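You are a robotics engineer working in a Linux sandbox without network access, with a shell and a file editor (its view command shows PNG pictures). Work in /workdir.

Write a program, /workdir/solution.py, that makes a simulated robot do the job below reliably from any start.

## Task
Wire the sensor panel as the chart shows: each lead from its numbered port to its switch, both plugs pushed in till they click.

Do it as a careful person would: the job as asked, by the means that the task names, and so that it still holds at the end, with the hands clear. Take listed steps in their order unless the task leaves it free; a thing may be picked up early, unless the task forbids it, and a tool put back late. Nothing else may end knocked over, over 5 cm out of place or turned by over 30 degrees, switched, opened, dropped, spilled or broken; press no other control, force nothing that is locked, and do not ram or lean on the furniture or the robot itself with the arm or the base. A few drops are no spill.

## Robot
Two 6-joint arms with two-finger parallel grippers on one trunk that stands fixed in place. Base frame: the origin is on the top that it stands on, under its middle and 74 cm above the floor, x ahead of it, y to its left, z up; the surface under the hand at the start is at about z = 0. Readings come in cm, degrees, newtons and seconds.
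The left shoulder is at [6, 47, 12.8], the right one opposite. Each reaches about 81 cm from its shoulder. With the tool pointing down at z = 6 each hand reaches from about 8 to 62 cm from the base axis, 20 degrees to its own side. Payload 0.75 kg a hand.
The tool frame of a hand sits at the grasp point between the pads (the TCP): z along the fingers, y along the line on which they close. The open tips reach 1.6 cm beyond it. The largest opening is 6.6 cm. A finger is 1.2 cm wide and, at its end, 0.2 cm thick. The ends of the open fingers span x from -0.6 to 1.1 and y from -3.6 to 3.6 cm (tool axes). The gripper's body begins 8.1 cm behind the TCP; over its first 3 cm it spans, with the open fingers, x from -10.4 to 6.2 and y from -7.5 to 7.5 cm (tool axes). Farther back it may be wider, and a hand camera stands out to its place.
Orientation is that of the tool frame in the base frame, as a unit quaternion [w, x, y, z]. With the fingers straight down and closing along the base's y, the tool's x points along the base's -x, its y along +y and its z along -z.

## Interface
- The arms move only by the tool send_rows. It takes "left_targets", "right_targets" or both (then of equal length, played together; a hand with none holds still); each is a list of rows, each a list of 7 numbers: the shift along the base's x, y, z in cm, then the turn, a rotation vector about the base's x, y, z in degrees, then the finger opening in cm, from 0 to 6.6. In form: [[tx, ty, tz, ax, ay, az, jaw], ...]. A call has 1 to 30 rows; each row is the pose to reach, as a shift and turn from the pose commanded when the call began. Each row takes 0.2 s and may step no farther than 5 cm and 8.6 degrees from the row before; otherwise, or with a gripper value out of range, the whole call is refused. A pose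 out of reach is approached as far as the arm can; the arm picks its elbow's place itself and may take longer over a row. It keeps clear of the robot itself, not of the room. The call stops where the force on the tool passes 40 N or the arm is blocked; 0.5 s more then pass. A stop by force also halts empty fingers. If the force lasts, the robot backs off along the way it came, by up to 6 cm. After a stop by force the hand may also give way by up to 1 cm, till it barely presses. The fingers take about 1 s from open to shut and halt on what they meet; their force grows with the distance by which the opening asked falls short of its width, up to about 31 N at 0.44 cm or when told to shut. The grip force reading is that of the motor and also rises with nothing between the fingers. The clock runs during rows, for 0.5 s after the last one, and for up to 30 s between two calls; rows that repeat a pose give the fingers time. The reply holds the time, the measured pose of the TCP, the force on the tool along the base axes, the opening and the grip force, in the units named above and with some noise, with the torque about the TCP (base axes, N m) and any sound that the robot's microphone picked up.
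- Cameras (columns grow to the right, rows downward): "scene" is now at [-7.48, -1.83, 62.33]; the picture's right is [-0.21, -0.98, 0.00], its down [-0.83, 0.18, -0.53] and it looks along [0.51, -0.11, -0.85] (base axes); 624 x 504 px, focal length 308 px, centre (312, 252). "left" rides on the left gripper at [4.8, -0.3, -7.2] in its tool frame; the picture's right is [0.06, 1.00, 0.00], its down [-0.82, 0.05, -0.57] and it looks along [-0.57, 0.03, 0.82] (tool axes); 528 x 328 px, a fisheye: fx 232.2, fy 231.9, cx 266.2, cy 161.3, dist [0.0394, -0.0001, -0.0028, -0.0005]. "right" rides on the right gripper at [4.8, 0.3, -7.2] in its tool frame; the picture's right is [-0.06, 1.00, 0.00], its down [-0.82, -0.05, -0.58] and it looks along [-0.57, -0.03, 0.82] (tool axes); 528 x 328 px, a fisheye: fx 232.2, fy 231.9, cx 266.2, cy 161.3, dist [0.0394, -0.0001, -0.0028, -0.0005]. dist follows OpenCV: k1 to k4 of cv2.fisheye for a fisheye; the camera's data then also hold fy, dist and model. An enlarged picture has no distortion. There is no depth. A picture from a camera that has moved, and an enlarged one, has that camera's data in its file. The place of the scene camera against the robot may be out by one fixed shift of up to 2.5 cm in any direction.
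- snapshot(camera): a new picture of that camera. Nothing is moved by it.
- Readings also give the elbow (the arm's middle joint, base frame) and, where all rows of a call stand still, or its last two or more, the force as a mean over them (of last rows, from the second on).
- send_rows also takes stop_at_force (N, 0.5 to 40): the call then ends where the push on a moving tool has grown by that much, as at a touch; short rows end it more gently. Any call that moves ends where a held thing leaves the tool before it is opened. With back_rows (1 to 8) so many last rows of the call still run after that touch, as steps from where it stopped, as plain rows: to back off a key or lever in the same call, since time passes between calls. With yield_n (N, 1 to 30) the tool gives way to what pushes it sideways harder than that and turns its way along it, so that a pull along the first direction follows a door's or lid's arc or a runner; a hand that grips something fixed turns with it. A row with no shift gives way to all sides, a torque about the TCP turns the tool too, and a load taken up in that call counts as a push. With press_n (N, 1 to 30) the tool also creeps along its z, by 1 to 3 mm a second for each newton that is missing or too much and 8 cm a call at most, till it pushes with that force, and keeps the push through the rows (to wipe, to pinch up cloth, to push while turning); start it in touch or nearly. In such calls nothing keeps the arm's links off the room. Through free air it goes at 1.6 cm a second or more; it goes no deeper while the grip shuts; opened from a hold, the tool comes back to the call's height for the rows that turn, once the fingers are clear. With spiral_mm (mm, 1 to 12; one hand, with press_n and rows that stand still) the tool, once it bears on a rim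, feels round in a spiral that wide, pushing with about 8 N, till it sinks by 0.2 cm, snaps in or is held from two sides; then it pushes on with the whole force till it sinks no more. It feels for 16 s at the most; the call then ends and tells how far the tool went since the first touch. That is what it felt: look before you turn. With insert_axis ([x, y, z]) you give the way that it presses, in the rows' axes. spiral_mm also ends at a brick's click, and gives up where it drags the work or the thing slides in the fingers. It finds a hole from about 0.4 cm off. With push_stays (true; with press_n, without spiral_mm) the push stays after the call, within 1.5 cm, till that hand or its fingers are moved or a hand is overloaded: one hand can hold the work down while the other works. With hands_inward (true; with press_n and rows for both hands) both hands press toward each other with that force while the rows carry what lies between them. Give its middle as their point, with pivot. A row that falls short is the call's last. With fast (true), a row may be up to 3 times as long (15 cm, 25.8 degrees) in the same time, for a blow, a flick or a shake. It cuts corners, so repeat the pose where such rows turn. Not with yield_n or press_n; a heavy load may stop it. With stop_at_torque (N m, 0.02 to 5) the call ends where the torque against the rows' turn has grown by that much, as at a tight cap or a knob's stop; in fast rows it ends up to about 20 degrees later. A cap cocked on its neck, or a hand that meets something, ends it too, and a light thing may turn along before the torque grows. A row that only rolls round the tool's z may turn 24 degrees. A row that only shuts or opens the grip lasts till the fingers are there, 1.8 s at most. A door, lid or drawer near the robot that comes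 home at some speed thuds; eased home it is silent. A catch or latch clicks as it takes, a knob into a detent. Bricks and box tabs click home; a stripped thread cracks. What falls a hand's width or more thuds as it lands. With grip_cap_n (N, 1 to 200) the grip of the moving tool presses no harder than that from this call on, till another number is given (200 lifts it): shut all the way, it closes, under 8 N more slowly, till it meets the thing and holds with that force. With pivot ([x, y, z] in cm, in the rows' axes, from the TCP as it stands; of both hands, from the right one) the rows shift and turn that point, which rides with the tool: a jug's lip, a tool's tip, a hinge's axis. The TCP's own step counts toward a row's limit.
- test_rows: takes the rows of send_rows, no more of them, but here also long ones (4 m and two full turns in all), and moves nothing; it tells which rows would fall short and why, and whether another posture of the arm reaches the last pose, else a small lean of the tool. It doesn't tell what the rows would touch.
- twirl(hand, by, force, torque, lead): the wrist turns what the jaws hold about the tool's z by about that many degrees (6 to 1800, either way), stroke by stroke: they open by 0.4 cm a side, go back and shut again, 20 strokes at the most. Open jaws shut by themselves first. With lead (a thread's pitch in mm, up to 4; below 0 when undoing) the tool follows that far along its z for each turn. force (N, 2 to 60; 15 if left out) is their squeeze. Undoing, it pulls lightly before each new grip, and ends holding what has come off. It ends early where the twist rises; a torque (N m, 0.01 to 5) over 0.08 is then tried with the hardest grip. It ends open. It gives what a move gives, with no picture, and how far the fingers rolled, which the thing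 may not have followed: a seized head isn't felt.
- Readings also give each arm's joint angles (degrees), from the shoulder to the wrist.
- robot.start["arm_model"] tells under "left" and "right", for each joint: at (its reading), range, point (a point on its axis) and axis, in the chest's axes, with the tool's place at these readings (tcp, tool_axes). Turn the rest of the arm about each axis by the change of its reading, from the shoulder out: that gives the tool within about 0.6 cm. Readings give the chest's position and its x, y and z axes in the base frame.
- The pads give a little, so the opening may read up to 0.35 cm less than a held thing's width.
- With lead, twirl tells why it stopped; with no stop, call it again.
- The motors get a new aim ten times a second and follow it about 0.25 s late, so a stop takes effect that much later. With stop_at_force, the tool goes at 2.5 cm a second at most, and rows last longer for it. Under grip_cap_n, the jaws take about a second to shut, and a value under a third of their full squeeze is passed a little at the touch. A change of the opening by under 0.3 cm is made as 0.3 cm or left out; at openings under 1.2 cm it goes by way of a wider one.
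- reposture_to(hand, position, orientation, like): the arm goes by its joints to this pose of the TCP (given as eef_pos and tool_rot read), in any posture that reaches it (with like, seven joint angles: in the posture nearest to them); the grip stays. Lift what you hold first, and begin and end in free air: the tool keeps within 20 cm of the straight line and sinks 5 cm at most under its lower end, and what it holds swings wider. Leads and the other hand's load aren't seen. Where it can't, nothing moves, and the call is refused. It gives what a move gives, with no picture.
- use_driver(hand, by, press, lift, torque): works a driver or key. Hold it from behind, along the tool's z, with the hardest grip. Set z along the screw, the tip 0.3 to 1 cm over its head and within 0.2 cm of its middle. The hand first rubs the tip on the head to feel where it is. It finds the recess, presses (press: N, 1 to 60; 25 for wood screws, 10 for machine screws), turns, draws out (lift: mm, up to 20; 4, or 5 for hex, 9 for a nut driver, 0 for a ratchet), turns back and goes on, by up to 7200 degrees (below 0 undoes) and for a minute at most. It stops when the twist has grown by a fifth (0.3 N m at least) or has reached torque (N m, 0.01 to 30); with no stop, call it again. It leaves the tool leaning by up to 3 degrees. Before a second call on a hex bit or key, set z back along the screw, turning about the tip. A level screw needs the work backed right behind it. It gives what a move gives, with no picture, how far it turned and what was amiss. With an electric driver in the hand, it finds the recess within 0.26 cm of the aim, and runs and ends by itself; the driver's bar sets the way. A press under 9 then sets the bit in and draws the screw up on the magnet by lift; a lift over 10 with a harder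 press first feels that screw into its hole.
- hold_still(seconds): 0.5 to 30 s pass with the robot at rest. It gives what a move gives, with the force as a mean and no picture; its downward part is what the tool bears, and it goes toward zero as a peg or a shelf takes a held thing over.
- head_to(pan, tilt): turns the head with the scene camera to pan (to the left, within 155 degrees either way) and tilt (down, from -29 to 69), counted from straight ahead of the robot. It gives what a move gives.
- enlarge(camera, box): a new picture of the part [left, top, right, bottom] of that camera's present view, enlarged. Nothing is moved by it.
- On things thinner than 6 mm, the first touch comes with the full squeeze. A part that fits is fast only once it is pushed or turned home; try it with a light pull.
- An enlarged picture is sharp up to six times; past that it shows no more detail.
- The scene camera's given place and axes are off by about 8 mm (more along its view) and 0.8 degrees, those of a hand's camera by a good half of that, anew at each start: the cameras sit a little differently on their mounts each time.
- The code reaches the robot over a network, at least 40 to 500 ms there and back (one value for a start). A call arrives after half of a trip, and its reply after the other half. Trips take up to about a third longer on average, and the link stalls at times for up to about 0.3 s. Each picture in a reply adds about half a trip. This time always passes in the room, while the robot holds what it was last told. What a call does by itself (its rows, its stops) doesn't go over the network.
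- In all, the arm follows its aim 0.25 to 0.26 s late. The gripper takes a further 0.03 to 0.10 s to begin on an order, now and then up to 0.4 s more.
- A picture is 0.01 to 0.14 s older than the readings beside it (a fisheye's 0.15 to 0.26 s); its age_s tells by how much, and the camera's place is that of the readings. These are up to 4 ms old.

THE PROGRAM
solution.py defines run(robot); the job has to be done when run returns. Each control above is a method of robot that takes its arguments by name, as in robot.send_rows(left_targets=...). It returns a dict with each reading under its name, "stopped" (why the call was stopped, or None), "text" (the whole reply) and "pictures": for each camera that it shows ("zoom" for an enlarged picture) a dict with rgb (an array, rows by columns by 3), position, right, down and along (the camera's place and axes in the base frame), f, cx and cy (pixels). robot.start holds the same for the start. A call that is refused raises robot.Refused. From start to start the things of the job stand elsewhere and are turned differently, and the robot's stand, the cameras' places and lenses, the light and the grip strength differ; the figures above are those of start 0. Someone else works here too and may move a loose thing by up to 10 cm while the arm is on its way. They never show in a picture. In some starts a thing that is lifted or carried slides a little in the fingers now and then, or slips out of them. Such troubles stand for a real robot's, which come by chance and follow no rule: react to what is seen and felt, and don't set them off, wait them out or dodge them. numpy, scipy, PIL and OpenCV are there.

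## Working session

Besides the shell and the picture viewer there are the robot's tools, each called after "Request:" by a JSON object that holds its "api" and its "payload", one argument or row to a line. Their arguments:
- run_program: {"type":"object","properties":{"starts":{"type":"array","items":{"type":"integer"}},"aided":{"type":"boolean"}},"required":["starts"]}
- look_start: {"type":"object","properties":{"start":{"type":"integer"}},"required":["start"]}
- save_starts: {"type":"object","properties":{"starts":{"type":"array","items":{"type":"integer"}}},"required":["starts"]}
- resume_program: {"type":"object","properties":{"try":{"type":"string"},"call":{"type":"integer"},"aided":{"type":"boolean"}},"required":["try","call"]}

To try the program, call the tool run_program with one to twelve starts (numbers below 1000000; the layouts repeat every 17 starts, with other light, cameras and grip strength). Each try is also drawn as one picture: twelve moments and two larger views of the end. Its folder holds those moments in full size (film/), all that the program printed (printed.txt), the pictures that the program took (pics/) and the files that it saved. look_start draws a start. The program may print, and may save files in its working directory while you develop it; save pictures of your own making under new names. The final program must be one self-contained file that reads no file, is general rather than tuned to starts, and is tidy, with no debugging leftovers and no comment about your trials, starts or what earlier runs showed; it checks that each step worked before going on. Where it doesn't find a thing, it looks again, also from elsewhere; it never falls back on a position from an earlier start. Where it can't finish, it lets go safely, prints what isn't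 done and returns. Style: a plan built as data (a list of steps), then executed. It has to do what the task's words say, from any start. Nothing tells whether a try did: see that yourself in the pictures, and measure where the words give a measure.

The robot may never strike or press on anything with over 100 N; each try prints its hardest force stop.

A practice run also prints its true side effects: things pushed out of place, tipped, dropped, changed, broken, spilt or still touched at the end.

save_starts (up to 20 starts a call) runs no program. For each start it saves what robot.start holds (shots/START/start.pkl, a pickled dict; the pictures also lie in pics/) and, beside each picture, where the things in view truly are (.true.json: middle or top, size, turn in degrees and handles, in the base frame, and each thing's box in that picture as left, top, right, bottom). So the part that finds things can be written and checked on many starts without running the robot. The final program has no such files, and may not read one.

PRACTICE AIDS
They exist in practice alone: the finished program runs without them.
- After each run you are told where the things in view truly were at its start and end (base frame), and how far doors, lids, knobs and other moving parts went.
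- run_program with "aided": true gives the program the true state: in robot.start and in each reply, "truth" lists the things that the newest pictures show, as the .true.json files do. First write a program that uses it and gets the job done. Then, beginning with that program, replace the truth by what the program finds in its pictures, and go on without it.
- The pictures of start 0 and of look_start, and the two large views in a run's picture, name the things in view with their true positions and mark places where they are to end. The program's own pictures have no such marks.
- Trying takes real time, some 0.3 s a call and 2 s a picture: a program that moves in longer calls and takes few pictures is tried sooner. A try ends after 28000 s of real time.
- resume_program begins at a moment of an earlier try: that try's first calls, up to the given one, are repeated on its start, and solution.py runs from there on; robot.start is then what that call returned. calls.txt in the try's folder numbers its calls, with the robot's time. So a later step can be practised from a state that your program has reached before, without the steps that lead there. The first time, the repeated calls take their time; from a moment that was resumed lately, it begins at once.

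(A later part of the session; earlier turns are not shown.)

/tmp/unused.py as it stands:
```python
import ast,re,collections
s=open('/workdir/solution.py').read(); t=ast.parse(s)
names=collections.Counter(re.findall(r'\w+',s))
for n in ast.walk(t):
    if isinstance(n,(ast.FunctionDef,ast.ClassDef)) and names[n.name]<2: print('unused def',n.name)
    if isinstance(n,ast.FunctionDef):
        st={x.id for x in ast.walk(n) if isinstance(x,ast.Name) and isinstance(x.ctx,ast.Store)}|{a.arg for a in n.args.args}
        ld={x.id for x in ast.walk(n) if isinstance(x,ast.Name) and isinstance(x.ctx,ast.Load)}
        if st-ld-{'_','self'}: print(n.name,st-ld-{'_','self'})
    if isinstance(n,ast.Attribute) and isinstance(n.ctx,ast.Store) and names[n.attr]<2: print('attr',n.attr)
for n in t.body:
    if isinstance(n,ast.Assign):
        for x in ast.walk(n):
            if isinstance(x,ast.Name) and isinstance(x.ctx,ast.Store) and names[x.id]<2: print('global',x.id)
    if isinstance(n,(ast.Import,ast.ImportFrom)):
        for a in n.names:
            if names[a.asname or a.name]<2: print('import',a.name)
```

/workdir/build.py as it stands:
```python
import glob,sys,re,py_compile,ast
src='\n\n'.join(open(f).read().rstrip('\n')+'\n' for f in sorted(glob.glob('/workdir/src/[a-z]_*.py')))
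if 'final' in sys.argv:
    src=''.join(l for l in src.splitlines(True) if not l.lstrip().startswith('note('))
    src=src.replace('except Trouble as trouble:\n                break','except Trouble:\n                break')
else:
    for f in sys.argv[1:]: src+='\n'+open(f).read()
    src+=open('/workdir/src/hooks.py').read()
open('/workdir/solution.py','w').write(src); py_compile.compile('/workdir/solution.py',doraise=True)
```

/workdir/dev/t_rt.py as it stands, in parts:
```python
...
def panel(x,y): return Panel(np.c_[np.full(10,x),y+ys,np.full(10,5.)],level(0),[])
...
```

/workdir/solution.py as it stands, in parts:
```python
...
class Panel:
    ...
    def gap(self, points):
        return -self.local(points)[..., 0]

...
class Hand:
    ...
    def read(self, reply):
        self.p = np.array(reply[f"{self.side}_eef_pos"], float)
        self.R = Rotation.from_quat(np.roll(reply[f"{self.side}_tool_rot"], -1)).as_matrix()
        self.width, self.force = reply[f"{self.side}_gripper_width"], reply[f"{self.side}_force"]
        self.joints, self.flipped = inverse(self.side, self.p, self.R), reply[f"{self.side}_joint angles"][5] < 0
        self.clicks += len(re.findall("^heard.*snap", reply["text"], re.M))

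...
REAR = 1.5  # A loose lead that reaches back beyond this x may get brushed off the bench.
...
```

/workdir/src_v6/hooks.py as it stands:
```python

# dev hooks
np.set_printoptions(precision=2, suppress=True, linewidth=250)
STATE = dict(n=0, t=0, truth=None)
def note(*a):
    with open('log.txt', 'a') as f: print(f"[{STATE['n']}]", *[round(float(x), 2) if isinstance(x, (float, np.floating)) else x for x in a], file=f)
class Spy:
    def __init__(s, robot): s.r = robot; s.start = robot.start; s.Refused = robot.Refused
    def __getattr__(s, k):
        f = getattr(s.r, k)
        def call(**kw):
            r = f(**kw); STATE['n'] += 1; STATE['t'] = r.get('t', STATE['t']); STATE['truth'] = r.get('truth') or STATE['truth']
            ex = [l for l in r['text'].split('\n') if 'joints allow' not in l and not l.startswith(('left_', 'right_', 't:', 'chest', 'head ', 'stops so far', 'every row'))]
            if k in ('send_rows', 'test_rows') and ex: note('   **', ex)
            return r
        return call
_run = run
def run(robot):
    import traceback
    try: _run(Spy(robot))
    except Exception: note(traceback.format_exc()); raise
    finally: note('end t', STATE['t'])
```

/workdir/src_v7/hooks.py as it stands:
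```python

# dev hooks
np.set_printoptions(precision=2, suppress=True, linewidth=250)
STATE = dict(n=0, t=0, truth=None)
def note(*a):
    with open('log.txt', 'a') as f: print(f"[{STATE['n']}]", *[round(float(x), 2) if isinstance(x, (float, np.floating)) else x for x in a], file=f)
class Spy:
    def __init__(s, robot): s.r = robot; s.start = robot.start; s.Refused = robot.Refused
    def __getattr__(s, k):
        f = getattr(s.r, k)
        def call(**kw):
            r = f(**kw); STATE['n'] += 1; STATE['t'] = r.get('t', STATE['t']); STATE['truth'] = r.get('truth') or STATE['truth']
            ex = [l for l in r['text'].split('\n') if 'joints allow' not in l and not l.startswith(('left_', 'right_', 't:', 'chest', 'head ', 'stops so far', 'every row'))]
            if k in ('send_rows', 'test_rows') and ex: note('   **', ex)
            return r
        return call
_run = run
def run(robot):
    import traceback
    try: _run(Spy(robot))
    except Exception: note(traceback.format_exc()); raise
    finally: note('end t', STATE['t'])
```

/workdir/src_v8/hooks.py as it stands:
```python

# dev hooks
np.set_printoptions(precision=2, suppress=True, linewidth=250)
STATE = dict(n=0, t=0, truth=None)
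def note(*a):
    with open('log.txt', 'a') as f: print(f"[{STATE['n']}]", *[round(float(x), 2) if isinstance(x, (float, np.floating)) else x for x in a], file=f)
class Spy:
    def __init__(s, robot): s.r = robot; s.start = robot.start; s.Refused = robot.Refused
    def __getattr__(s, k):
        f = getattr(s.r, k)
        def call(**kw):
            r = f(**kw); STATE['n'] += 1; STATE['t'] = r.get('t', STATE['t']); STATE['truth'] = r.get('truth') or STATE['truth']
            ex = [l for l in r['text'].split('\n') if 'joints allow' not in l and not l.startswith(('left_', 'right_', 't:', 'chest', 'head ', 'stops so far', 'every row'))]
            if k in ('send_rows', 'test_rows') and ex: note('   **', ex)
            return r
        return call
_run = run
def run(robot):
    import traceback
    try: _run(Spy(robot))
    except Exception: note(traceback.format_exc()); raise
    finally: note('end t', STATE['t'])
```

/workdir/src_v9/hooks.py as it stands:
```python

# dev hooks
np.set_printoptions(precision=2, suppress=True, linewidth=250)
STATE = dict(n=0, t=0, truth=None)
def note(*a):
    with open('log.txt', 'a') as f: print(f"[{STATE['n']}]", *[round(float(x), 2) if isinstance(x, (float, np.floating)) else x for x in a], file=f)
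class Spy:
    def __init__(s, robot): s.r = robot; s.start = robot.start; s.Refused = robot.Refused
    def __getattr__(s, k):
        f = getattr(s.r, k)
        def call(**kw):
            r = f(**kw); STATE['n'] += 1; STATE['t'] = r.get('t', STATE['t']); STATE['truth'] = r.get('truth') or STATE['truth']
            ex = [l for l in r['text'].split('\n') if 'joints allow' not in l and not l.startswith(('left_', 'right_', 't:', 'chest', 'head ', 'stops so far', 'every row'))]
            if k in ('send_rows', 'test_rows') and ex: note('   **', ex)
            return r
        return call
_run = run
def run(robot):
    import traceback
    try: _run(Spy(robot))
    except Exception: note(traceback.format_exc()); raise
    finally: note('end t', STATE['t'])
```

```bash
cd /workdir && python3 build.py final && python3 /tmp/unused.py; awk 'length>126{print FILENAME": "FNR": "length}' solution.py; grep -nE "note\(|open\(|truth|TODO|debug" solution.py; diff final_v1.py solution.py; head -24 solution.py
```

```text
unused def run
solution.py: 1660: 128
247c247
<         self.masks = {}
---
>         self.glare, self.masks = picture["rgb"].max(-1) > 245, {}
281c281
<         tinted, least = tinted_as(colour, hue) & (value > 0.13), 0.3
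---
>         tinted, least, cm = tinted_as(colour, hue) & (value > 0.13), 0.3, self.f / self.position[2]
285c285
<         strong, cm = tinted & (saturation > least), self.f / self.position[2]
---
>         strong = tinted & (saturation > least - 0.08 * (self.glare & (colour == "orange")))
288c288
<         return strong | (bright & (saturation > least - np.where(enclosed, 0.18, leniency)))
---
>         return strong | (enclosed & self.glare) | (bright & (saturation > least - np.where(enclosed, 0.18, leniency)))
865a866
> REAR = 1.5  # A loose lead that reaches back beyond this x may get brushed off the bench.
1086c1087,1088
<         self.tugs, self.tried, self.laid, self.unseated = Counter(), [], [], set()
---
>         self.lead, self.turns, self.tugs = None, Counter(), Counter()
>         self.tried, self.laid, self.unseated = [], [], set()
1218c1220
<         self.panel = Panel(np.array([centre for centre, _ in found]), normal, labels)
---
>         self.panel, self.lead = Panel(np.array([centre for centre, _ in found]), normal, labels), colours[0]
1338a1341,1351
>     def find_plug(self, hand, view, colour, plug):
>         """A plug seen from over it; one in a socket is also sought by its edges alone, as the box may have its colour."""
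>         found = lying_plugs(view, colour, lambda points: np.linalg.norm(points - plug.at(GRIP), axis=1) < 4.5, plug.origin[2])
>         fits = [fit_plug(view, colour, best) for best in found[:1] if best.score > 0.5]
>         for s, aside in product((0, -0.7), np.arange(-1.2, 1.3, 0.4)) if plug.origin[2] > 3 else ():
>             fit = fit_plug(view, colour, Plug(plug.at(s) + hand.panel_shift + aside * self.panel.left, plug.axis))
>             fits += [fit] * (fit.score > 0.55)
>         if not fits:
>             raise Trouble(f"the {colour} plug isn't where it was")
>         return max(fits, key=lambda fit: fit.score)
> 
1353,1356c1366
<         found = lying_plugs(view, colour, lambda points: np.linalg.norm(points - plug.at(GRIP), axis=1) < 4.5, plug.origin[2])
<         if not found or found[0].score < 0.5:
<             raise Trouble(f"the {colour} plug isn't where it was")
<         seen = fit_plug(view, colour, found[0])
---
>         seen = self.find_plug(hand, view, colour, plug)
1431c1441,1442
<             cost = pose_cost(panel, hand.side, *pose, 3.0)
---
>             roll = abs(inverse(hand.side, *pose)[5] - hand.joints[5])  # A long one would wind the cord round the hand.
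>             cost = pose_cost(panel, hand.side, *pose, 3.0) + max(roll - 160, 0) / 5
1644,1646c1655,1669
<     def plug_in(self, attempt, colour, socket):
<         """Bring one end of a lead into its socket, or else to a better place to start from."""
<         panel = self.panel
---
>     def choose_lead(self, attempt):
>         """Next is a loose lead that could be brushed off the bench's rear edge, or else the one nearest to the panel."""
>         def rank(colour):
>             cord, loose = self.cords[colour], colour not in self.panel.plugged.values()
>             rear = np.percentile(cord[:, 0], 3) if loose and len(cord) else REAR
>             return self.turns[colour], min(rear, REAR), np.mean([self.panel.gap(end.origin) for end in self.loose[colour]] or 0)
> 
>         self.survey(attempt)
>         self.lead = min((colour for colour, _ in self.open_sockets()), key=rank, default=self.lead)
>         self.turns[self.lead] += 1
>         return True
> 
>     def plug_in(self, attempt, which):
>         """Bring one end of the chosen lead into its socket, or else to a better place to start from."""
>         panel, colour, socket = self.panel, self.lead, self.wiring[self.lead][which]
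1667c1690
<                 self.reseat(colour, sum(self.wiring[colour]) - socket, whole=True)
---
>                 self.reseat(colour, self.wiring[colour][1 - which], whole=True)
1686c1709,1711
< FIRST_STEPS = [(Job.calibrate,), (Job.read_panel,), (Job.measure_panel,), (Job.survey,)]
---
> SWITCH, PORT = 0, 1
> FIRST_STEPS = [(Job.calibrate,), (Job.read_panel,), (Job.measure_panel,)]
> LEAD_STEPS = [(Job.choose_lead,), (Job.plug_in, SWITCH), (Job.plug_in, PORT)]
1690,1694c1715,1716
<     """Lead by lead, the one nearest to the panel first: its switch, then its port; at last a check."""
<     def distance(item):
<         return np.mean([job.panel.gap(end.origin) for end in job.loose[item[0]]] or 0)
< 
<     return [(Job.plug_in, *item) for item in sorted(job.open_sockets(), key=distance)] + [(Job.survey,)]
---
>     """The steps for each lead that isn't done yet, and at last a check."""
>     return LEAD_STEPS * len({colour for colour, _ in job.open_sockets()}) + [(Job.survey,)]
"""Wire the sensor panel as its chart shows.

The head camera reads the chart and finds sockets and plugs; each hand's own
camera then guides the grasp and the way into the socket. Lengths are in cm,
angles in degrees, forces in N.
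"""
import re
from collections import Counter
from dataclasses import dataclass
from itertools import islice, product

import cv2
import numpy as np
from scipy import ndimage
from scipy.optimize import least_squares, linear_sum_assignment
from scipy.sparse.csgraph import connected_components, dijkstra
from scipy.spatial.distance import cdist
from scipy.spatial.transform import Rotation

UP = np.array([0.0, 0.0, 1.0])


class Trouble(Exception):
    """An attempt went wrong in a way that a fresh look may mend."""
```

```bash
cd /workdir && grep -n "def choose_lead" -A 28 src/f_job.py && awk 'length > 126 {print FILENAME": "FNR": "length}' src/*.py
```

```text
601:    def choose_lead(self, attempt):
602-        """Next is a loose lead that could be brushed off the bench's rear edge, or else the one nearest to the panel."""
603-        def rank(colour):
604-            cord, loose = self.cords[colour], colour not in self.panel.plugged.values()
605-            rear = np.percentile(cord[:, 0], 3) if loose and len(cord) else REAR
606-            return self.turns[colour], min(rear, REAR), np.mean([self.panel.gap(end.origin) for end in self.loose[colour]] or 0)
607-
608-        self.survey(attempt)
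609-        note("ranks", {c[0]: np.round(rank(c), 1).tolist() for c, _ in self.open_sockets()})
610-        self.lead = min((colour for colour, _ in self.open_sockets()), key=rank, default=self.lead)
611-        self.turns[self.lead] += 1
612-        return True
613-
614-    def plug_in(self, attempt, which):
615-        """Bring one end of the chosen lead into its socket, or else to a better place to start from."""
616-        panel, colour, socket = self.panel, self.lead, self.wiring[self.lead][which]
617-        note("== plug", colour, socket)
618-        self.survey(attempt // 3)
619-        if socket in self.unseated:
620-            print(f"The {colour} plug isn't home in its socket.")
621-            self.reseat(colour, socket, whole=False)
622-        if socket in panel.plugged:
623-            return True
624-        plug, other = self.ends(colour, socket)
625-        sockets = [socket] + [k for k in self.wiring[colour] if k != socket and k not in panel.plugged]
626-        behind_mast = len(sockets) == 1 and in_the_way(np.zeros((1, 2)), plug.at(GRIP), other.origin, 6.5)
627-        grasp = self.choose_grasp(colour, [end for end in (plug, other) if end.score and not behind_mast], sockets)
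628-        if grasp and grasp.plug is other:
629-            plug, other = other, plug
src/dev.py: 5: 129
src/f_job.py: 200: 175
src/f_job.py: 296: 140
src/f_job.py: 300: 137
src/f_job.py: 450: 180
src/f_job.py: 517: 150
src/f_job.py: 606: 128
src/hooks.py: 6: 148
src/hooks.py: 12: 128
src/hooks.py: 13: 173
```

```bash
cd /workdir && ls && wc -l solution.py src/*.py && cat build.py
```

```text
__pycache__
build.py
chk.py
data
dev
final_v1.py
lg.sh
mk
mont.py
pics
pics.py
runs
shots
sm.sh
solution.py
src
src_v1
src_v2
src_v3
src_v4
src_v5
src_v6
src_v7
src_v8
src_v9
start0
v
  1757 solution.py
    91 src/a_geom.py
     3 src/all.py
   130 src/b_arm.py
   477 src/c_vision.py
   164 src/d_hand.py
     9 src/dev.py
   212 src/e_grasp.py
   708 src/f_job.py
    22 src/hooks.py
  3573 total
import glob,sys,re,py_compile,ast
src='\n\n'.join(open(f).read().rstrip('\n')+'\n' for f in sorted(glob.glob('/workdir/src/[a-z]_*.py')))
if 'final' in sys.argv:
    src=''.join(l for l in src.splitlines(True) if not l.lstrip().startswith('note('))
    src=src.replace('except Trouble as trouble:\n                break','except Trouble:\n                break')
else:
    for f in sys.argv[1:]: src+='\n'+open(f).read()
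    src+=open('/workdir/src/hooks.py').read()
open('/workdir/solution.py','w').write(src); py_compile.compile('/workdir/solution.py',doraise=True)
```

```bash
cd /workdir && python3 - <<'E'
p='src/f_job.py'
s=open(p).read()
old="""            return self.turns[colour], min(rear, REAR), np.mean([self.panel.gap(end.origin) for end in self.loose[colour]] or 0)
"""
new="""            gaps = [self.panel.gap(end.origin) for end in self.loose[colour]]
            return self.turns[colour], min(rear, REAR), np.mean(gaps or 0)
"""
assert s.count(old)==1
open(p,'w').write(s.replace(old,new))
E
python3 build.py final && python3 /tmp/unused.py; grep -n "note(" solution.py; awk 'length > 126 {print FILENAME": "FNR": "length}' solution.py; cp solution.py final_v2.py; wc -l solution.py; grep -n "open(\|truth\|pickle\|np.load\|imwrite\|imread" solution.py
```

```text
unused def run
1758 solution.py
```

```bash
cd /workdir && sed -n 1,620p solution.py
```

```text
"""Wire the sensor panel as its chart shows.

The head camera reads the chart and finds sockets and plugs; each hand's own
camera then guides the grasp and the way into the socket. Lengths are in cm,
angles in degrees, forces in N.
"""
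import re
from collections import Counter
from dataclasses import dataclass
from itertools import islice, product

import cv2
import numpy as np
from scipy import ndimage
from scipy.optimize import least_squares, linear_sum_assignment
from scipy.sparse.csgraph import connected_components, dijkstra
from scipy.spatial.distance import cdist
from scipy.spatial.transform import Rotation

UP = np.array([0.0, 0.0, 1.0])


class Trouble(Exception):
    """An attempt went wrong in a way that a fresh look may mend."""


# ---------------------------------------------------------------- geometry

def unit(v):
    v = np.asarray(v, float)
    return v / np.linalg.norm(v, axis=-1, keepdims=True)


def length(v):
    return float(np.linalg.norm(v))


def wrap(angle):
    return (angle + 180) % 360 - 180


def turn(vector):
    return Rotation.from_rotvec(np.asarray(vector, float), degrees=True).as_matrix()


def turn_vector(R):
    return Rotation.from_matrix(R).as_rotvec(degrees=True)


def about(axis, angle):
    c, s = np.cos(np.radians(angle)), np.sin(np.radians(angle))
    i, j = (axis + 1) % 3, (axis + 2) % 3
    R = np.eye(3)
    R[i, i], R[i, j], R[j, i], R[j, j] = c, -s, s, c
    return R


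def level(heading):
    a = np.radians(heading)
    return np.stack([np.cos(a), np.sin(a), 0 * a], -1)


def heading_of(d):
    return float(np.degrees(np.arctan2(d[1], d[0])))


def pitch_of(d):
    return float(np.degrees(np.arcsin(d[2])))


def across(d):
    """The level direction to the left of d, and the one above it."""
    left = unit(np.cross(UP, d))
    return left, np.cross(d, left)


def aligning(a, b):
    """The shortest turn that takes direction a to direction b."""
    axis = np.cross(a, b)
    return turn(axis * np.degrees(np.arctan2(length(axis), a @ b)) / max(length(axis), 1e-9))


def tool(heading, lean, roll=0.0):
    """Fingers down, leaning toward the heading and rolled about it."""
    return about(2, heading) @ about(0, roll) @ about(1, 180 - lean)


def box_corners(low, high):
    return np.array(list(product(*zip(low, high))), float)


# ---------------------------------------------------------------- the arm and what is in its way

SHOULDERS = {"left": np.array([6.0, 47.0, 12.8]), "right": np.array([6.0, -47.0, 12.8])}
UPPER_ARM, FOREARM, HAND, KINK, WIDE = 30.594, 30.0, 19.97, 11.31, 6.6
LIMITS = np.array([[-170, -98, 46, -120, 15, -165], [170, 66, 168, 120, 120, 165]])


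def forward(side, q):
    swing = about(2, q[0])
    forearm = swing @ about(1, q[1] + q[2])
    R = forearm @ about(2, q[3]) @ about(1, q[4]) @ about(2, q[5])
    elbow = SHOULDERS[side] + UPPER_ARM * (swing @ about(1, q[1] + KINK))[:, 2]
    return elbow + FOREARM * forearm[:, 2] + HAND * R[:, 2], R


def arm_joints(side, wrist):
    """The first three joints for a place of the wrist; straight toward it where it is too far."""
    w = wrist - SHOULDERS[side]
    d = np.clip(length(w), 5, UPPER_ARM + FOREARM - 1e-3)
    upper, fore = np.degrees(np.arccos([(d * d + UPPER_ARM ** 2 - FOREARM ** 2) / (2 * d * UPPER_ARM),
                                        (d * d + FOREARM ** 2 - UPPER_ARM ** 2) / (2 * d * FOREARM)]))
    return np.array([heading_of(w), 90 - pitch_of(unit(w)) - upper - KINK, upper + fore + KINK])


def inverse(side, p, R):
    q = arm_joints(side, p - HAND * R[:, 2])
    M = (about(2, q[0]) @ about(1, q[1] + q[2])).T @ R
    return np.r_[q, np.degrees([np.arctan2(M[1, 2], M[0, 2]), np.arccos(M[2, 2]), np.arctan2(M[2, 1], -M[2, 0])])]


def leeway(q):
    """How far the joints are from their nearest limit."""
    return min((q - LIMITS[0]).min(), (LIMITS[1] - q).min())


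def cramp(side, p, R):
    """How much too close the wrist comes to its own shoulder's axis to work with ease."""
    return max(22 - length((p - HAND * R[:, 2] - SHOULDERS[side])[:2]), 0)


def joint_torques(side, q, point, force):
    """What the joints must give, in N m, to push with a force at a point of the tool's frame."""
    def place(joints):
        p, R = forward(side, joints)
        return p + R @ point

    return np.array([(place(q + k) - place(q)) @ force for k in 0.01 * np.eye(6)]) / np.radians(0.01) / 100


def block(low, high):
    """Points at most 2 cm apart that fill a box."""
    return list(product(*(np.linspace(a, b, int((b - a) / 2) + 2) for a, b in zip(low, high))))


GRIPPER_BODY = np.array(block([-2.3, -7.6, -10.6], [2.8, 7.6, -8]) + block([-11, -2.4, -14.5], [-4, 2.4, -9.5])
                        + block([3.8, -1.2, -9.7], [6.2, 1.2, -7]) + block([-3, -3, -23], [3, 3, -11]))
FINGER = np.array([(x, y, z)
                   for z, y, xs in [(1.6, 0.2, (-0.22, 0.8)), (0.6, 0.55, (-0.4, 0.95)), (-0.4, 1.0, (-0.6, 1.1)),
                                    (-2, 1.7, (-1.1, 1.5)), (-4, 2.55, (-1.8, 1.9)), (-6, 2.7, (-2.4, 2.4))] for x in xs])
POSTS = ([((0, 0), 5.0, 4.0), ((0, 0), 3.0, 70.0)]
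         + [(s[:2], r, h) for s in SHOULDERS.values() for r, h in ((11.3, 15.0), (7.5, 22.0))])


def gripper_points(p, R, opening):
    """Points of the gripper's body, of its fingers and of the gap between them."""
    finger = FINGER + [0, opening / 2, 0]
    return p + np.vstack([GRIPPER_BODY, *(finger * [1, side, 1] for side in (-1, -0.35, 0.35, 1))]) @ R.T


class Panel:
    """The row of sockets from left to right, what is plugged in, and the room that all of it takes."""

    def __init__(self, sockets, normal, labels):
        self.sockets, self.normal, self.labels = sockets, normal, labels
        self.left = across(normal)[0]
        self.plugged = {}

    def local(self, points):
        """Depth behind the face, place to the left of the first socket, and height."""
        return (points - self.sockets[0] * [1, 1, 0]) @ np.array([self.normal, self.left, UP]).T

    def gap(self, points):
        return -self.local(points)[..., 0]

    def seated(self, socket):
        """The pose of a plug that is home in a socket."""
        return Plug(self.sockets[socket] - COLLAR * self.normal, self.normal)

    def hides(self, camera, points):
        """Whether the panel's boxes stand between the camera and these points."""
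        eye, far = self.local(camera), self.local(points)
        crossing = eye + (far - eye) * (eye[0] / (eye[0] - far[:, :1]))
        end = self.local(self.sockets[-1])[1]
        return (far[:, 0] > 0) & (crossing[:, 2] > 0.9) & (crossing[:, 1] < 3.4) & (crossing[:, 1] > end - 3.4)

    def clearance(self, points):
        """The least distance from these points to the panel, its chart, its plugs and the robot's posts."""
        places = self.local(self.sockets)[:, 1]
        boxes = [([0, places[-1] - 2.7, 2.2], [5, 2.7, 10.7]), ([1, places[-1] - 2, 2.2], [5, 2, 12.7]),
                 ([3.5, places[-1] - 6.5, 0], [5, 6.5, 13.5]), ([6, places[-1] - 8, 0], [60, 4, 40])]
        boxes += [([-4.6, places[k] - 0.6, 4.2], [0, places[k] + 0.6, 5.6]) for k in self.plugged]
        low, high = np.moveaxis(np.array(boxes), 1, 0)
        local = self.local(points)[:, None]
        outside = np.linalg.norm(np.maximum(np.maximum(low - local, local - high), 0), axis=-1).min()
        return min([outside] + [np.maximum(np.linalg.norm(points[:, :2] - centre, axis=1) - radius, points[:, 2] - top).min()
                                for centre, radius, top in POSTS])


BOWS = np.array([[0, 0, 0], [-4, 0, 3], [0, 0, 7], [-8, 0, 6], [6, 0, 4], [-6, 0, 0], [-12, 0, 12], [10, 0, 10], [0, 0, 18],
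                 [0, 7, 5], [0, -7, 5], [-12, 0, 0]])


def route(side, start, end, panel):
    """Joint rows through free air: the wrist goes straight or in a bow, and turns evenly, early or late."""
    def room(q):
        p, R = forward(side, q)
        return -9 if p[2] < lowest or leeway(q) < least else panel.clearance(gripper_points(p, R, WIDE)) if panel else 9

    poses = forward(side, start), forward(side, end)
    a, b = (p - HAND * R[:, 2] for p, R in poses)
    lowest, least = min(8, *(p[2] - 1 for p, _ in poses)), min(-6, leeway(start) - 2, leeway(end) - 2)
    count = int(max(length(b - a) / 2.8, np.abs(end - start).max() / 6, 2))
    for wanted, pace, bow in product((2, 0.5), (0, 0.3, -0.3), BOWS):
        wanted = min(wanted, room(start) - 0.3, room(end) - 0.3)
        path = [np.r_[arm_joints(side, a + t * (b - a) + np.sin(np.pi * t) * bow),
                      start[3:] + (t + pace * np.sin(np.pi * t)) * (end - start)[3:]]
                for t in np.arange(1, count + 1) / count]
        if all(room(q) > wanted for q in path[:-1]):
            return path
    raise Trouble("no free way for the arm")


# ---------------------------------------------------------------- pictures

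HUES = {"orange": (10, 37), "yellow": (40, 70), "green": (101, 157), "blue": (189, 245), "purple": (249, 305)}
WOOD, WOODY = np.array([188.0, 161.0, 130.0]), ("orange", "yellow")


def tinted_as(colour, hue):
    return (hue > HUES[colour][0]) & (hue < HUES[colour][1])


class View:
    """A distortion-free picture with its camera."""

    def __init__(self, picture, shift=0.0, gains=1.0):
        self.rgb = (picture["rgb"] * gains).astype(np.float32)
        self.f = float(picture["f"])
        self.centre = np.array([picture["cx"], picture["cy"]], float) - 0.5
        self.position = np.array(picture["position"], float) + shift
        axes = np.array([picture["right"], picture["down"], picture["along"]], float).T
        self.axes = Rotation.from_matrix(axes).as_matrix()
        self.size = np.array(self.rgb.shape[1::-1])
        self.smooth = cv2.GaussianBlur(self.rgb, (0, 0), 0.8)
        self.hsv = cv2.cvtColor(self.smooth / 255, cv2.COLOR_RGB2HSV)
        self.glare, self.masks = picture["rgb"].max(-1) > 245, {}

    def pixel(self, points):
        local = (np.asarray(points) - self.position) @ self.axes
        return self.centre + self.f * local[..., :2] / np.maximum(local[..., 2:], 0.1)

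    def ray(self, uv):
        n = (np.asarray(uv, float) - self.centre) / self.f
        return unit(np.concatenate([n, np.ones_like(n[..., :1])], -1) @ self.axes.T)

    def hit(self, uv, point, normal=UP):
        """Where the rays of these pixels meet a plane."""
        ray = self.ray(uv)
        return self.position + ray * (((point - self.position) @ normal) / (ray @ normal))[..., None]

    def scale(self, points):
        """Pixels to the cm at these points."""
        return self.f / ((np.asarray(points) - self.position) @ self.axes[:, 2])

    def inside(self, uv, margin=2):
        return np.all((uv > margin) & (uv < self.size - 1 - margin), -1)

    def wood(self):
        hue, saturation, value = np.moveaxis(self.hsv, -1, 0)
        return (np.abs(hue - 34) < 11) & (saturation > 0.12) & (saturation < 0.5) & (value > 0.3)

    def gains(self):
        """The factors for red, green and blue that take out the camera's colour cast, told by the wooden top."""
        gains = WOOD / np.median(np.vstack([WOOD, self.smooth[self.wood()]]), 0)
        return gains / gains.mean()

    def mask(self, colour, leniency=0.0):
        """Where a lead's colour is, with the paler gleams that it encloses; leniency takes in other bright, pale parts."""
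        hue, saturation, value = np.moveaxis(self.hsv, -1, 0)
        tinted, least, cm = tinted_as(colour, hue) & (value > 0.13), 0.3, self.f / self.position[2]
        if colour in WOODY:
            least = (np.clip(np.median(np.r_[0.35, saturation[self.wood()]]) + 0.22, 0.47, 0.58)
                     - 0.018 * np.clip(hue - 49, 0, 9))
        strong = tinted & (saturation > least - 0.08 * (self.glare & (colour == "orange")))
        enclosed = depth_in(depth_in(~strong) < 0.5 * cm) >= 0.5 * cm
        bright = tinted & (value > cv2.blur(value, (int(3 * cm),) * 2))
        return strong | (enclosed & self.glare) | (bright & (saturation > least - np.where(enclosed, 0.18, leniency)))

    def other_colours(self, colour):
        self.masks = self.masks or {other: self.mask(other) for other in HUES}
        return np.any([mask for other, mask in self.masks.items() if other != colour], 0).astype(np.float32)


def sample(image, uv):
    """The image at an array of sub-pixel places."""
    flat = np.asarray(uv, np.float32).reshape(-1, 2)
    grid = np.concatenate([flat, np.zeros((-len(flat) % 512, 2), np.float32)]).reshape(-1, 512, 2)
    out = cv2.remap(image, grid, None, cv2.INTER_LINEAR, borderMode=cv2.BORDER_REPLICATE)
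    return out.reshape((-1,) + image.shape[2:])[:len(flat)].reshape(uv.shape[:-1] + image.shape[2:])


def disc(diameter):
    return cv2.getStructuringElement(cv2.MORPH_ELLIPSE, (int(diameter) | 1,) * 2)


def depth_in(mask):
    return cv2.distanceTransform(mask.astype(np.uint8), cv2.DIST_L2, 5)


def distance_field(mask):
    """A function from pixels to their signed distance from the mask's border."""
    field = np.where(mask, 0.5 - depth_in(mask), depth_in(~mask) - 0.5).astype(np.float32)
    field = cv2.GaussianBlur(np.clip(field, -999, 999), (0, 0), 0.8)
    return lambda uv: ndimage.map_coordinates(field, uv.T[::-1], order=1, mode="nearest")


def find_edges(view, points, tangents, reach):
    """For each model point: its pixel, the normal there, and the offset and strength of the strongest edge along it."""
    uv = view.pixel(points)
    along = unit(view.pixel(points + 0.01 * tangents) - uv)
    normal = along[:, ::-1] * [1, -1]
    t = np.arange(-reach, reach + 0.01, 0.5)
    line = uv[:, None] + t[:, None] * normal[:, None]
    profile = sum(sample(view.smooth, line + k * along[:, None]) for k in (-1, 0, 1)) / 3
    slope = np.linalg.norm(profile[:, 2:] - profile[:, :-2], axis=-1)
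    best = np.clip(np.argmax(slope * np.exp(-0.5 * (t[1:-1] / reach) ** 2), 1), 1, slope.shape[1] - 2)
    a, b, c = (slope[np.arange(len(uv)), best + k] for k in (-1, 0, 1))
    return uv, normal, t[best + 1] + 0.5 * np.clip(0.5 * (a - c) / np.minimum(a - 2 * b + c, -1e-6), -1, 1), b


def fit_edges(view, model, x, reaches, contrast, spread=np.inf):
    """Change x till the points of model(x) lie on edges of the picture; gives x and how well they do, from 0 to 1."""
    prior = np.ones(len(x)) / np.square(spread)
    for reach in reaches:
        uv, normal, miss, strength = find_edges(view, *model(x), reach)
        weight = np.clip(strength / contrast, 0, 1) * view.inside(uv)
        J = np.stack([np.sum((view.pixel(model(x + k)[0]) - uv) * normal, 1) / 1e-4 for k in 1e-4 * np.eye(len(x))], 1)
        step = np.zeros(len(x))
        for _ in range(5):
            w = weight / (1 + ((miss - J @ step) / max(reach / 6, 0.5)) ** 2)
            step = np.linalg.solve(J.T @ (w[:, None] * J) + np.diag(prior + 1), J.T @ (w * miss) - prior * x)
        x, miss = x + step, miss - J @ step
    return x, float(np.mean(weight / (1 + (miss / 0.6) ** 2)))


def fit_fingers(view, p, R, width):
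    """The shift of a hand's camera, in tool axes, that puts the fingers where the picture shows them."""
    a, b, c = np.array([[0.8, 0, 1.6], [-0.22, 0, 1.6], [-0.59, 0, -0.4]])
    edge = np.r_[np.linspace(a, b, 10)[1:-1], np.linspace(b, c, 15)[1:]]
    along = np.r_[[unit(b - a)] * 8, [unit(c - b)] * 14]
    points = np.r_[edge + [0, width / 2, 0], edge - [0, width / 2, 0]]
    grey = view.smooth.max(-1)
    dark, light = np.percentile(grey, [4, 70])
    distance = distance_field(grey < dark + 0.45 * (light - dark))

    def model(x):
        return p + (points - x) @ R.T, np.r_[along, along] @ R.T

    shift = np.zeros(3)
    for pixels in (20, 5, 1):
        shift = least_squares(lambda x: np.r_[distance(view.pixel(model(x)[0])), x], shift, loss="cauchy", f_scale=pixels).x
    return fit_edges(view, model, shift, (3, 2), 8)


# ---------------------------------------------------------------- plugs

# Along a plug, from the joint of its coloured body and its metal collar.
RADIUS, BODY, CONE, COLLAR, TIP, GRIP = 0.7, 2.43, 0.965, 1.12, 2.22, -1.3
OUTLINE = 999


@dataclass
class Plug:
    origin: np.ndarray
    axis: np.ndarray
    score: float = 0.0

    def at(self, s):
        return self.origin + np.multiply.outer(s, self.axis)


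def plug_edges(held):
    """Rows of (bounds the colour, place along the axis, radius, angle from the camera's side)."""
    span = np.linspace
    near, far = span(-60, 60, 13), np.r_[span(95, 122, 5), span(-122, -95, 5)]
    side = np.r_[span(-2.35, -2.05, 4), span(-0.25, -0.1, 2)] if held else span(-2.35, -0.15, 12)
    t = span(0.35, 0.9, 6)
    cone = -BODY - t * CONE, 0.508 - 0.178 * t
    parts = [(1, side, RADIUS, OUTLINE), (1, side, RADIUS, -OUTLINE), (1, *cone, OUTLINE), (1, *cone, -OUTLINE),
             (1, 0, 0.687, span(-70, 70, 21)), (1, 0.068 - BODY, RADIUS, far),
             (1, -BODY - CONE, 0.33, np.r_[span(100, 118, 3), span(-118, -100, 3)]),
             (0, 0.068 - BODY, RADIUS, near), (0, -BODY, 0.665, near), (0, -BODY, 0.508, near),
             (0, -BODY - CONE, 0.33, near[::2]), (0, 0.994, 0.74, near), (0, 2.1, 0.383, span(-55, 55, 9))]
    return np.vstack([np.column_stack(np.broadcast_arrays(*part)) for part in parts])


def plug_points(camera, plug, edges):
    """The model's edge points and their tangents, as seen from the camera."""
    _, s, radius, angle = edges.T
    toward = camera - plug.origin
    toward = toward - (toward @ plug.axis) * plug.axis
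    limb = np.abs(angle) == OUTLINE
    a = np.where(limb, np.sign(angle) * np.arccos(np.minimum(radius / length(toward), 1)), np.radians(angle))
    out = np.outer(np.cos(a), unit(toward)) + np.outer(np.sin(a), np.cross(plug.axis, unit(toward)))
    return plug.at(s) + radius[:, None] * out, np.where(limb[:, None], plug.axis, np.cross(plug.axis, out))


def fit_plug(view, colour, guess, held=False):
    """A plug's pose from a close view: first by its colour's border, then by all its edges."""
    edges = plug_edges(held)
    border = edges[:, 0] > 0
    mask, saturation = view.mask(colour), view.hsv[..., 1]
    if colour in WOODY and mask.any():
        mask &= saturation > 0.8 * np.median(saturation[mask])
    distance = distance_field(mask)
    left, above = across(guess.axis)

    def pose(x, score=0.0):
        return Plug(guess.origin + x[:3], unit(guess.axis + x[3] * left + x[4] * above), score)

    def model(x):
        return plug_points(view.position, pose(x), edges)

    def off_border(x):
        uv = view.pixel(model(x)[0][border])
        return np.r_[distance(uv) * view.inside(uv), x[4] / np.radians(10), 0.3 * x[:3]]

    def refined(x, reaches):
        return fit_edges(view, model, x, reaches, np.where(border, 8, 4))

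    coarse = np.zeros(5)
    for cm in (0.3, 0.08, 0):
        coarse = least_squares(off_border, coarse, loss="cauchy", f_scale=max(cm * view.scale(guess.origin), 1),
                               x_scale=[1, 1, 1, 0.3, 0.3], max_nfev=25).x
    fits = [refined(coarse + [0, 0, 0, 0, tilt], (3, 2, 2)) for tilt in np.radians([0, -2, 2, -4, 4])]
    fits += [refined(start, (10, 6, 3, 2, 2)) for start in (coarse, np.zeros(5))]
    x, score = max(fits, key=lambda fit: fit[1])
    if score < 0.6:
        ray = unit(guess.origin - view.position)
        fits += [refined(x + np.r_[depth * ray, 0, tilt], (5, 3, 2, 2))
                 for depth in (-0.3, -0.15, 0, 0.15, 0.3) for tilt in np.radians([-3, -1, 1, 3])]
    return pose(*max(fits, key=lambda fit: fit[1]))


def covered(view, colour, plug, back, front, aside=0.0):
    """How much of a line along the top of a plug, between two places, shows the colour of other leads."""
    left, above = across(plug.axis)
    line = plug.at(np.arange(back, front, 0.1)) + 0.35 * above + aside * left
    return 0.1 * sample(view.other_colours(colour), view.pixel(line)).sum()


def crossed(view, colour, plug, back):
    """Whether another lead lies across a plug, between its tip and a place along it, or along one of its flanks."""
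    flanks = (covered(view, colour, plug, -BODY, 0.9, aside) for aside in (-0.45, 0.45))
    return covered(view, colour, plug, back, TIP - 0.1) > 0.25 or max(flanks) > 0.6


def lying_plugs(view, colour, allowed, height=RADIUS):
    """Plugs of a colour that lie level where allowed(points) holds, best first."""
    mask = view.mask(colour)
    thick = depth_in(mask)
    v, u = np.nonzero(thick > 1)
    seeds = view.hit(np.c_[u, v], height * UP)
    seeds = seeds[(thick[v, u] > 0.36 * view.scale(seeds)) & (view.scale(seeds) > 0) & allowed(seeds)]
    if not len(seeds):
        return []
    seeds = seeds[np.unique(np.round(seeds[:, :2] / 0.3), axis=0, return_index=True)[1]]
    seeds = seeds[::len(seeds) // 400 + 1]
    paint = cv2.GaussianBlur(mask.astype(np.float32), (0, 0), 0.6)
    metal = np.clip((0.45 - view.hsv[..., 1]) / 0.3, 0, 1).astype(np.float32) * (1 - paint)
    # Probes: along the axis, beside it, toward the camera, weight of colour, weight of metal.
    probes = np.array([(s, side, 0, 1, 0) for s in (-2.3, -1.8, -1.3, -0.8, -0.3) for side in (-0.48, 0, 0.48)]
                      + [(s, side, 0, -1, 0) for s in (-3.2, -2.2, -1.2, -0.2) for side in (-0.98, 0.98)]
                      + [(s, 0, 0, 1, 0) for s in (-2.8, -3.2, -3.7, -4.2)]
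                      + [(s, side, 0.6, -1.5, 0.7) for s in (0.25, 0.8) for side in (-0.4, 0, 0.4)]
                      + [(1.6, 0, 0.35, -2, 0.5), (-0.2, 0, 0.7, 2, 0)])

    def score(middles, headings):
        axis = level(headings)
        side = unit(np.cross(axis, view.position - middles))
        points = (middles[:, None] + (probes[:, :1] - GRIP) * axis[:, None] + probes[:, 1:2] * side[:, None]
                  + probes[:, 2:3] * np.cross(side, axis)[:, None])
        uv = view.pixel(points)
        total = sample(paint, uv) @ probes[:, 3] + sample(metal, uv) @ probes[:, 4]
        return total / np.maximum(probes[:, 3:], 0).sum() * view.inside(uv[:, 7])

    headings = np.arange(-180, 180, 15.0)
    scores = score(np.repeat(seeds, len(headings), 0), np.tile(headings, len(seeds))).reshape(len(seeds), -1)
    steps = np.array(list(product((-1, 0, 1), repeat=3)))
    plugs = []
    while len(plugs) < 4 and scores.max() > 0.3:
        i, j = np.unravel_index(np.argmax(scores), scores.shape)
        middle, heading = seeds[i], headings[j]
        for size in (0.2, 0.15, 0.1, 0.05):
            middles, turned = middle + steps * [size, size, 0], heading + 35 * size * steps[:, 2]
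            near = score(middles, turned)
            best = near > near.max() - 0.01
            middle, heading = middles[best].mean(0), turned[best].mean()
        plugs.append(Plug(middle - GRIP * level(heading), level(heading), float(near.max())))
        scores[np.linalg.norm(seeds - seeds[i], axis=1) < 2.2] = 0
    return sorted(plugs, key=lambda plug: -plug.score)


# ---------------------------------------------------------------- sockets

RING, HOLE, SOCKET_HEIGHT = 0.9365, 0.44, 5.0


def find_holes(view, point):
    """Dark round holes about as far away as the point, placed by their apparent size."""
    scale = view.scale(point)
    grey = view.smooth.max(-1)
    around = cv2.morphologyEx(grey, cv2.MORPH_CLOSE, disc(1.3 * scale))
    holes = []
    for share in (0.55, 0.4, 0.7):
        dark = (grey < share * around).astype(np.uint8)
        for contour in cv2.findContours(dark, cv2.RETR_EXTERNAL, cv2.CHAIN_APPROX_NONE)[0]:
            if len(contour) < 10:
                continue
            centre, sides, _ = cv2.fitEllipse(contour)
            small, large = sorted(sides)
            if (0.5 < large / (2 * HOLE * scale) < 1.5 and small > 0.4 * large
                    and abs(cv2.contourArea(contour) / (np.pi * small * large / 4) - 1) < 0.08
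                    and all(length(centre - view.pixel(other)) > large / 2 for other in holes)):
                holes.append(view.position + view.ray(centre) * view.f * 2 * HOLE / large)
    return np.reshape(holes, (-1, 3))


def ringed(view, centres, normal):
    """Whether a grey ring lies round each of these places on the panel's face."""
    left, above = across(normal)
    a = np.radians(np.arange(0, 360, 20))[:, None]
    uv = view.pixel(centres[:, None] + 0.7 * (np.cos(a) * left + np.sin(a) * above))
    colours = sample(view.smooth, uv)
    hole = sample(view.smooth, view.pixel(centres)).max(-1)[:, None]
    pale = (colours.min(-1) > 0.55 * colours.max(-1)) & (colours.max(-1) > 1.3 * hole)
    return pale.mean(1) > 0.75


def fit_ring(view, centre, normal, tilt_spread, arc=(0, 360)):
    """Centre and normal of a socket from the edges of its ring and its hole, and how well they fit."""
    left, above = across(normal)
    outer, inner = np.arange(*arc, 5.0), np.arange(*arc, 10.0)
    a = np.radians(np.r_[outer, inner])[:, None]
    radius = np.repeat([RING, HOLE], [len(outer), len(inner)])[:, None]

    def facing(x):
        return unit(normal + x[3] * left + x[4] * above)

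    def model(x):
        u, v = across(facing(x))
        return centre + x[:3] + radius * (np.cos(a) * u + np.sin(a) * v), np.cos(a) * v - np.sin(a) * u

    reaches = [max(cm * view.scale(centre), 2.5) for cm in (0.2, 0.12, 0.06, 0)]
    x, score = fit_edges(view, model, np.zeros(5), reaches, 4, [1, 1, 1, *np.radians([tilt_spread] * 2)])
    return centre + x[:3], facing(x), score


def vacant(view, colour, home):
    """Whether the socket's hole shows, or no coloured body, where a plug should sit."""
    centre, paint = home.at(COLLAR), cv2.dilate(view.mask(colour).astype(np.float32), disc(0.5 * view.scale(home.origin)))
    holes = [hole for hole in view.hit(view.pixel(find_holes(view, centre)), centre, home.axis)
             if length(hole - centre) < 0.5]
    body = sample(paint, view.pixel(home.at(np.linspace(-0.4, -BODY, 8))))
    return body.mean() < 0.35 or any(ringed(view, hole[None], home.axis) for hole in holes)


def find_sockets(views, near):
    """The row of sockets from left to right, the view that shows each, and the way into them."""
    found = []
    for view in views:
        centres = view.hit(view.pixel(find_holes(view, near)), SOCKET_HEIGHT * UP)
        if len(centres):
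            found += [(c, view) for c in centres[ringed(view, centres, level(0))]]
    points = np.reshape([c for c, _ in found], (-1, 3))
    rows = [np.abs((points - a) @ across(unit(b - a))[0]) < 0.4
            for a, b in product(points, points) if b[1] - a[1] > 15]
    if not rows:
        raise Trouble("no row of sockets in view")
    row = max(rows, key=np.sum)
    sockets = []
    for centre, view in sorted((f for f, ok in zip(found, row) if ok), key=lambda f: -f[0][1]):
        whole = view.inside(view.pixel(centre + box_corners([0, -3, 0], [0, 3, 4]))).all()
        if whole and not (sockets and length(centre - sockets[-1][0]) < 1.5):
            sockets.append((centre, view))
    slope = np.polyfit(points[row, 1], points[row, 0], 1)[0]
    return sockets, unit([1, -slope, 0])


# ---------------------------------------------------------------- reading

GLARE = 4  # The bright chart's red is cut off in a picture, which raises its warm hues.


def glyph(patch, framed=False):
    """The print on a plain patch, cut to its bounds, at a few slants; compared by dot product."""
    ink = np.linalg.norm(patch - np.median(patch, (0, 1)), axis=-1)
    ink = np.clip(ink / np.percentile(ink, 97), 0, 1).astype(np.float32)
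    labels = ndimage.label(ink > 0.55)[0]
    rows, columns = ink.shape
    middle = np.intersect1d(labels[int(0.4 * rows):int(0.6 * rows)], labels[:, int(0.1 * columns):int(0.9 * columns)])
    rim = np.r_[0, labels[:, 0], labels[:, -1], np.union1d(labels[:2], labels[-2:]) * framed]
    v, u = np.nonzero(np.isin(labels, np.setdiff1d(middle, rim)))
    if len(v) < 10:
        raise Trouble("a label can't be read")
    forms = []
    for slant in (-0.12, -0.06, 0, 0.06, 0.12):
        upright = u - slant * v
        x, y = np.meshgrid(np.linspace(upright.min(), upright.max(), 64), np.linspace(v.min(), v.max(), 24))
        form = cv2.GaussianBlur(sample(ink, np.stack([x + slant * y, y], -1)), (0, 0), 1.2).ravel()
        forms.append(unit(form - form.mean()))
    return np.array(forms)


def socket_label(view, centre, normal):
    """Whether a socket is a port of the yellow hub, and the print above it."""
    left = across(normal)[0]

    def patch(half_width):
```

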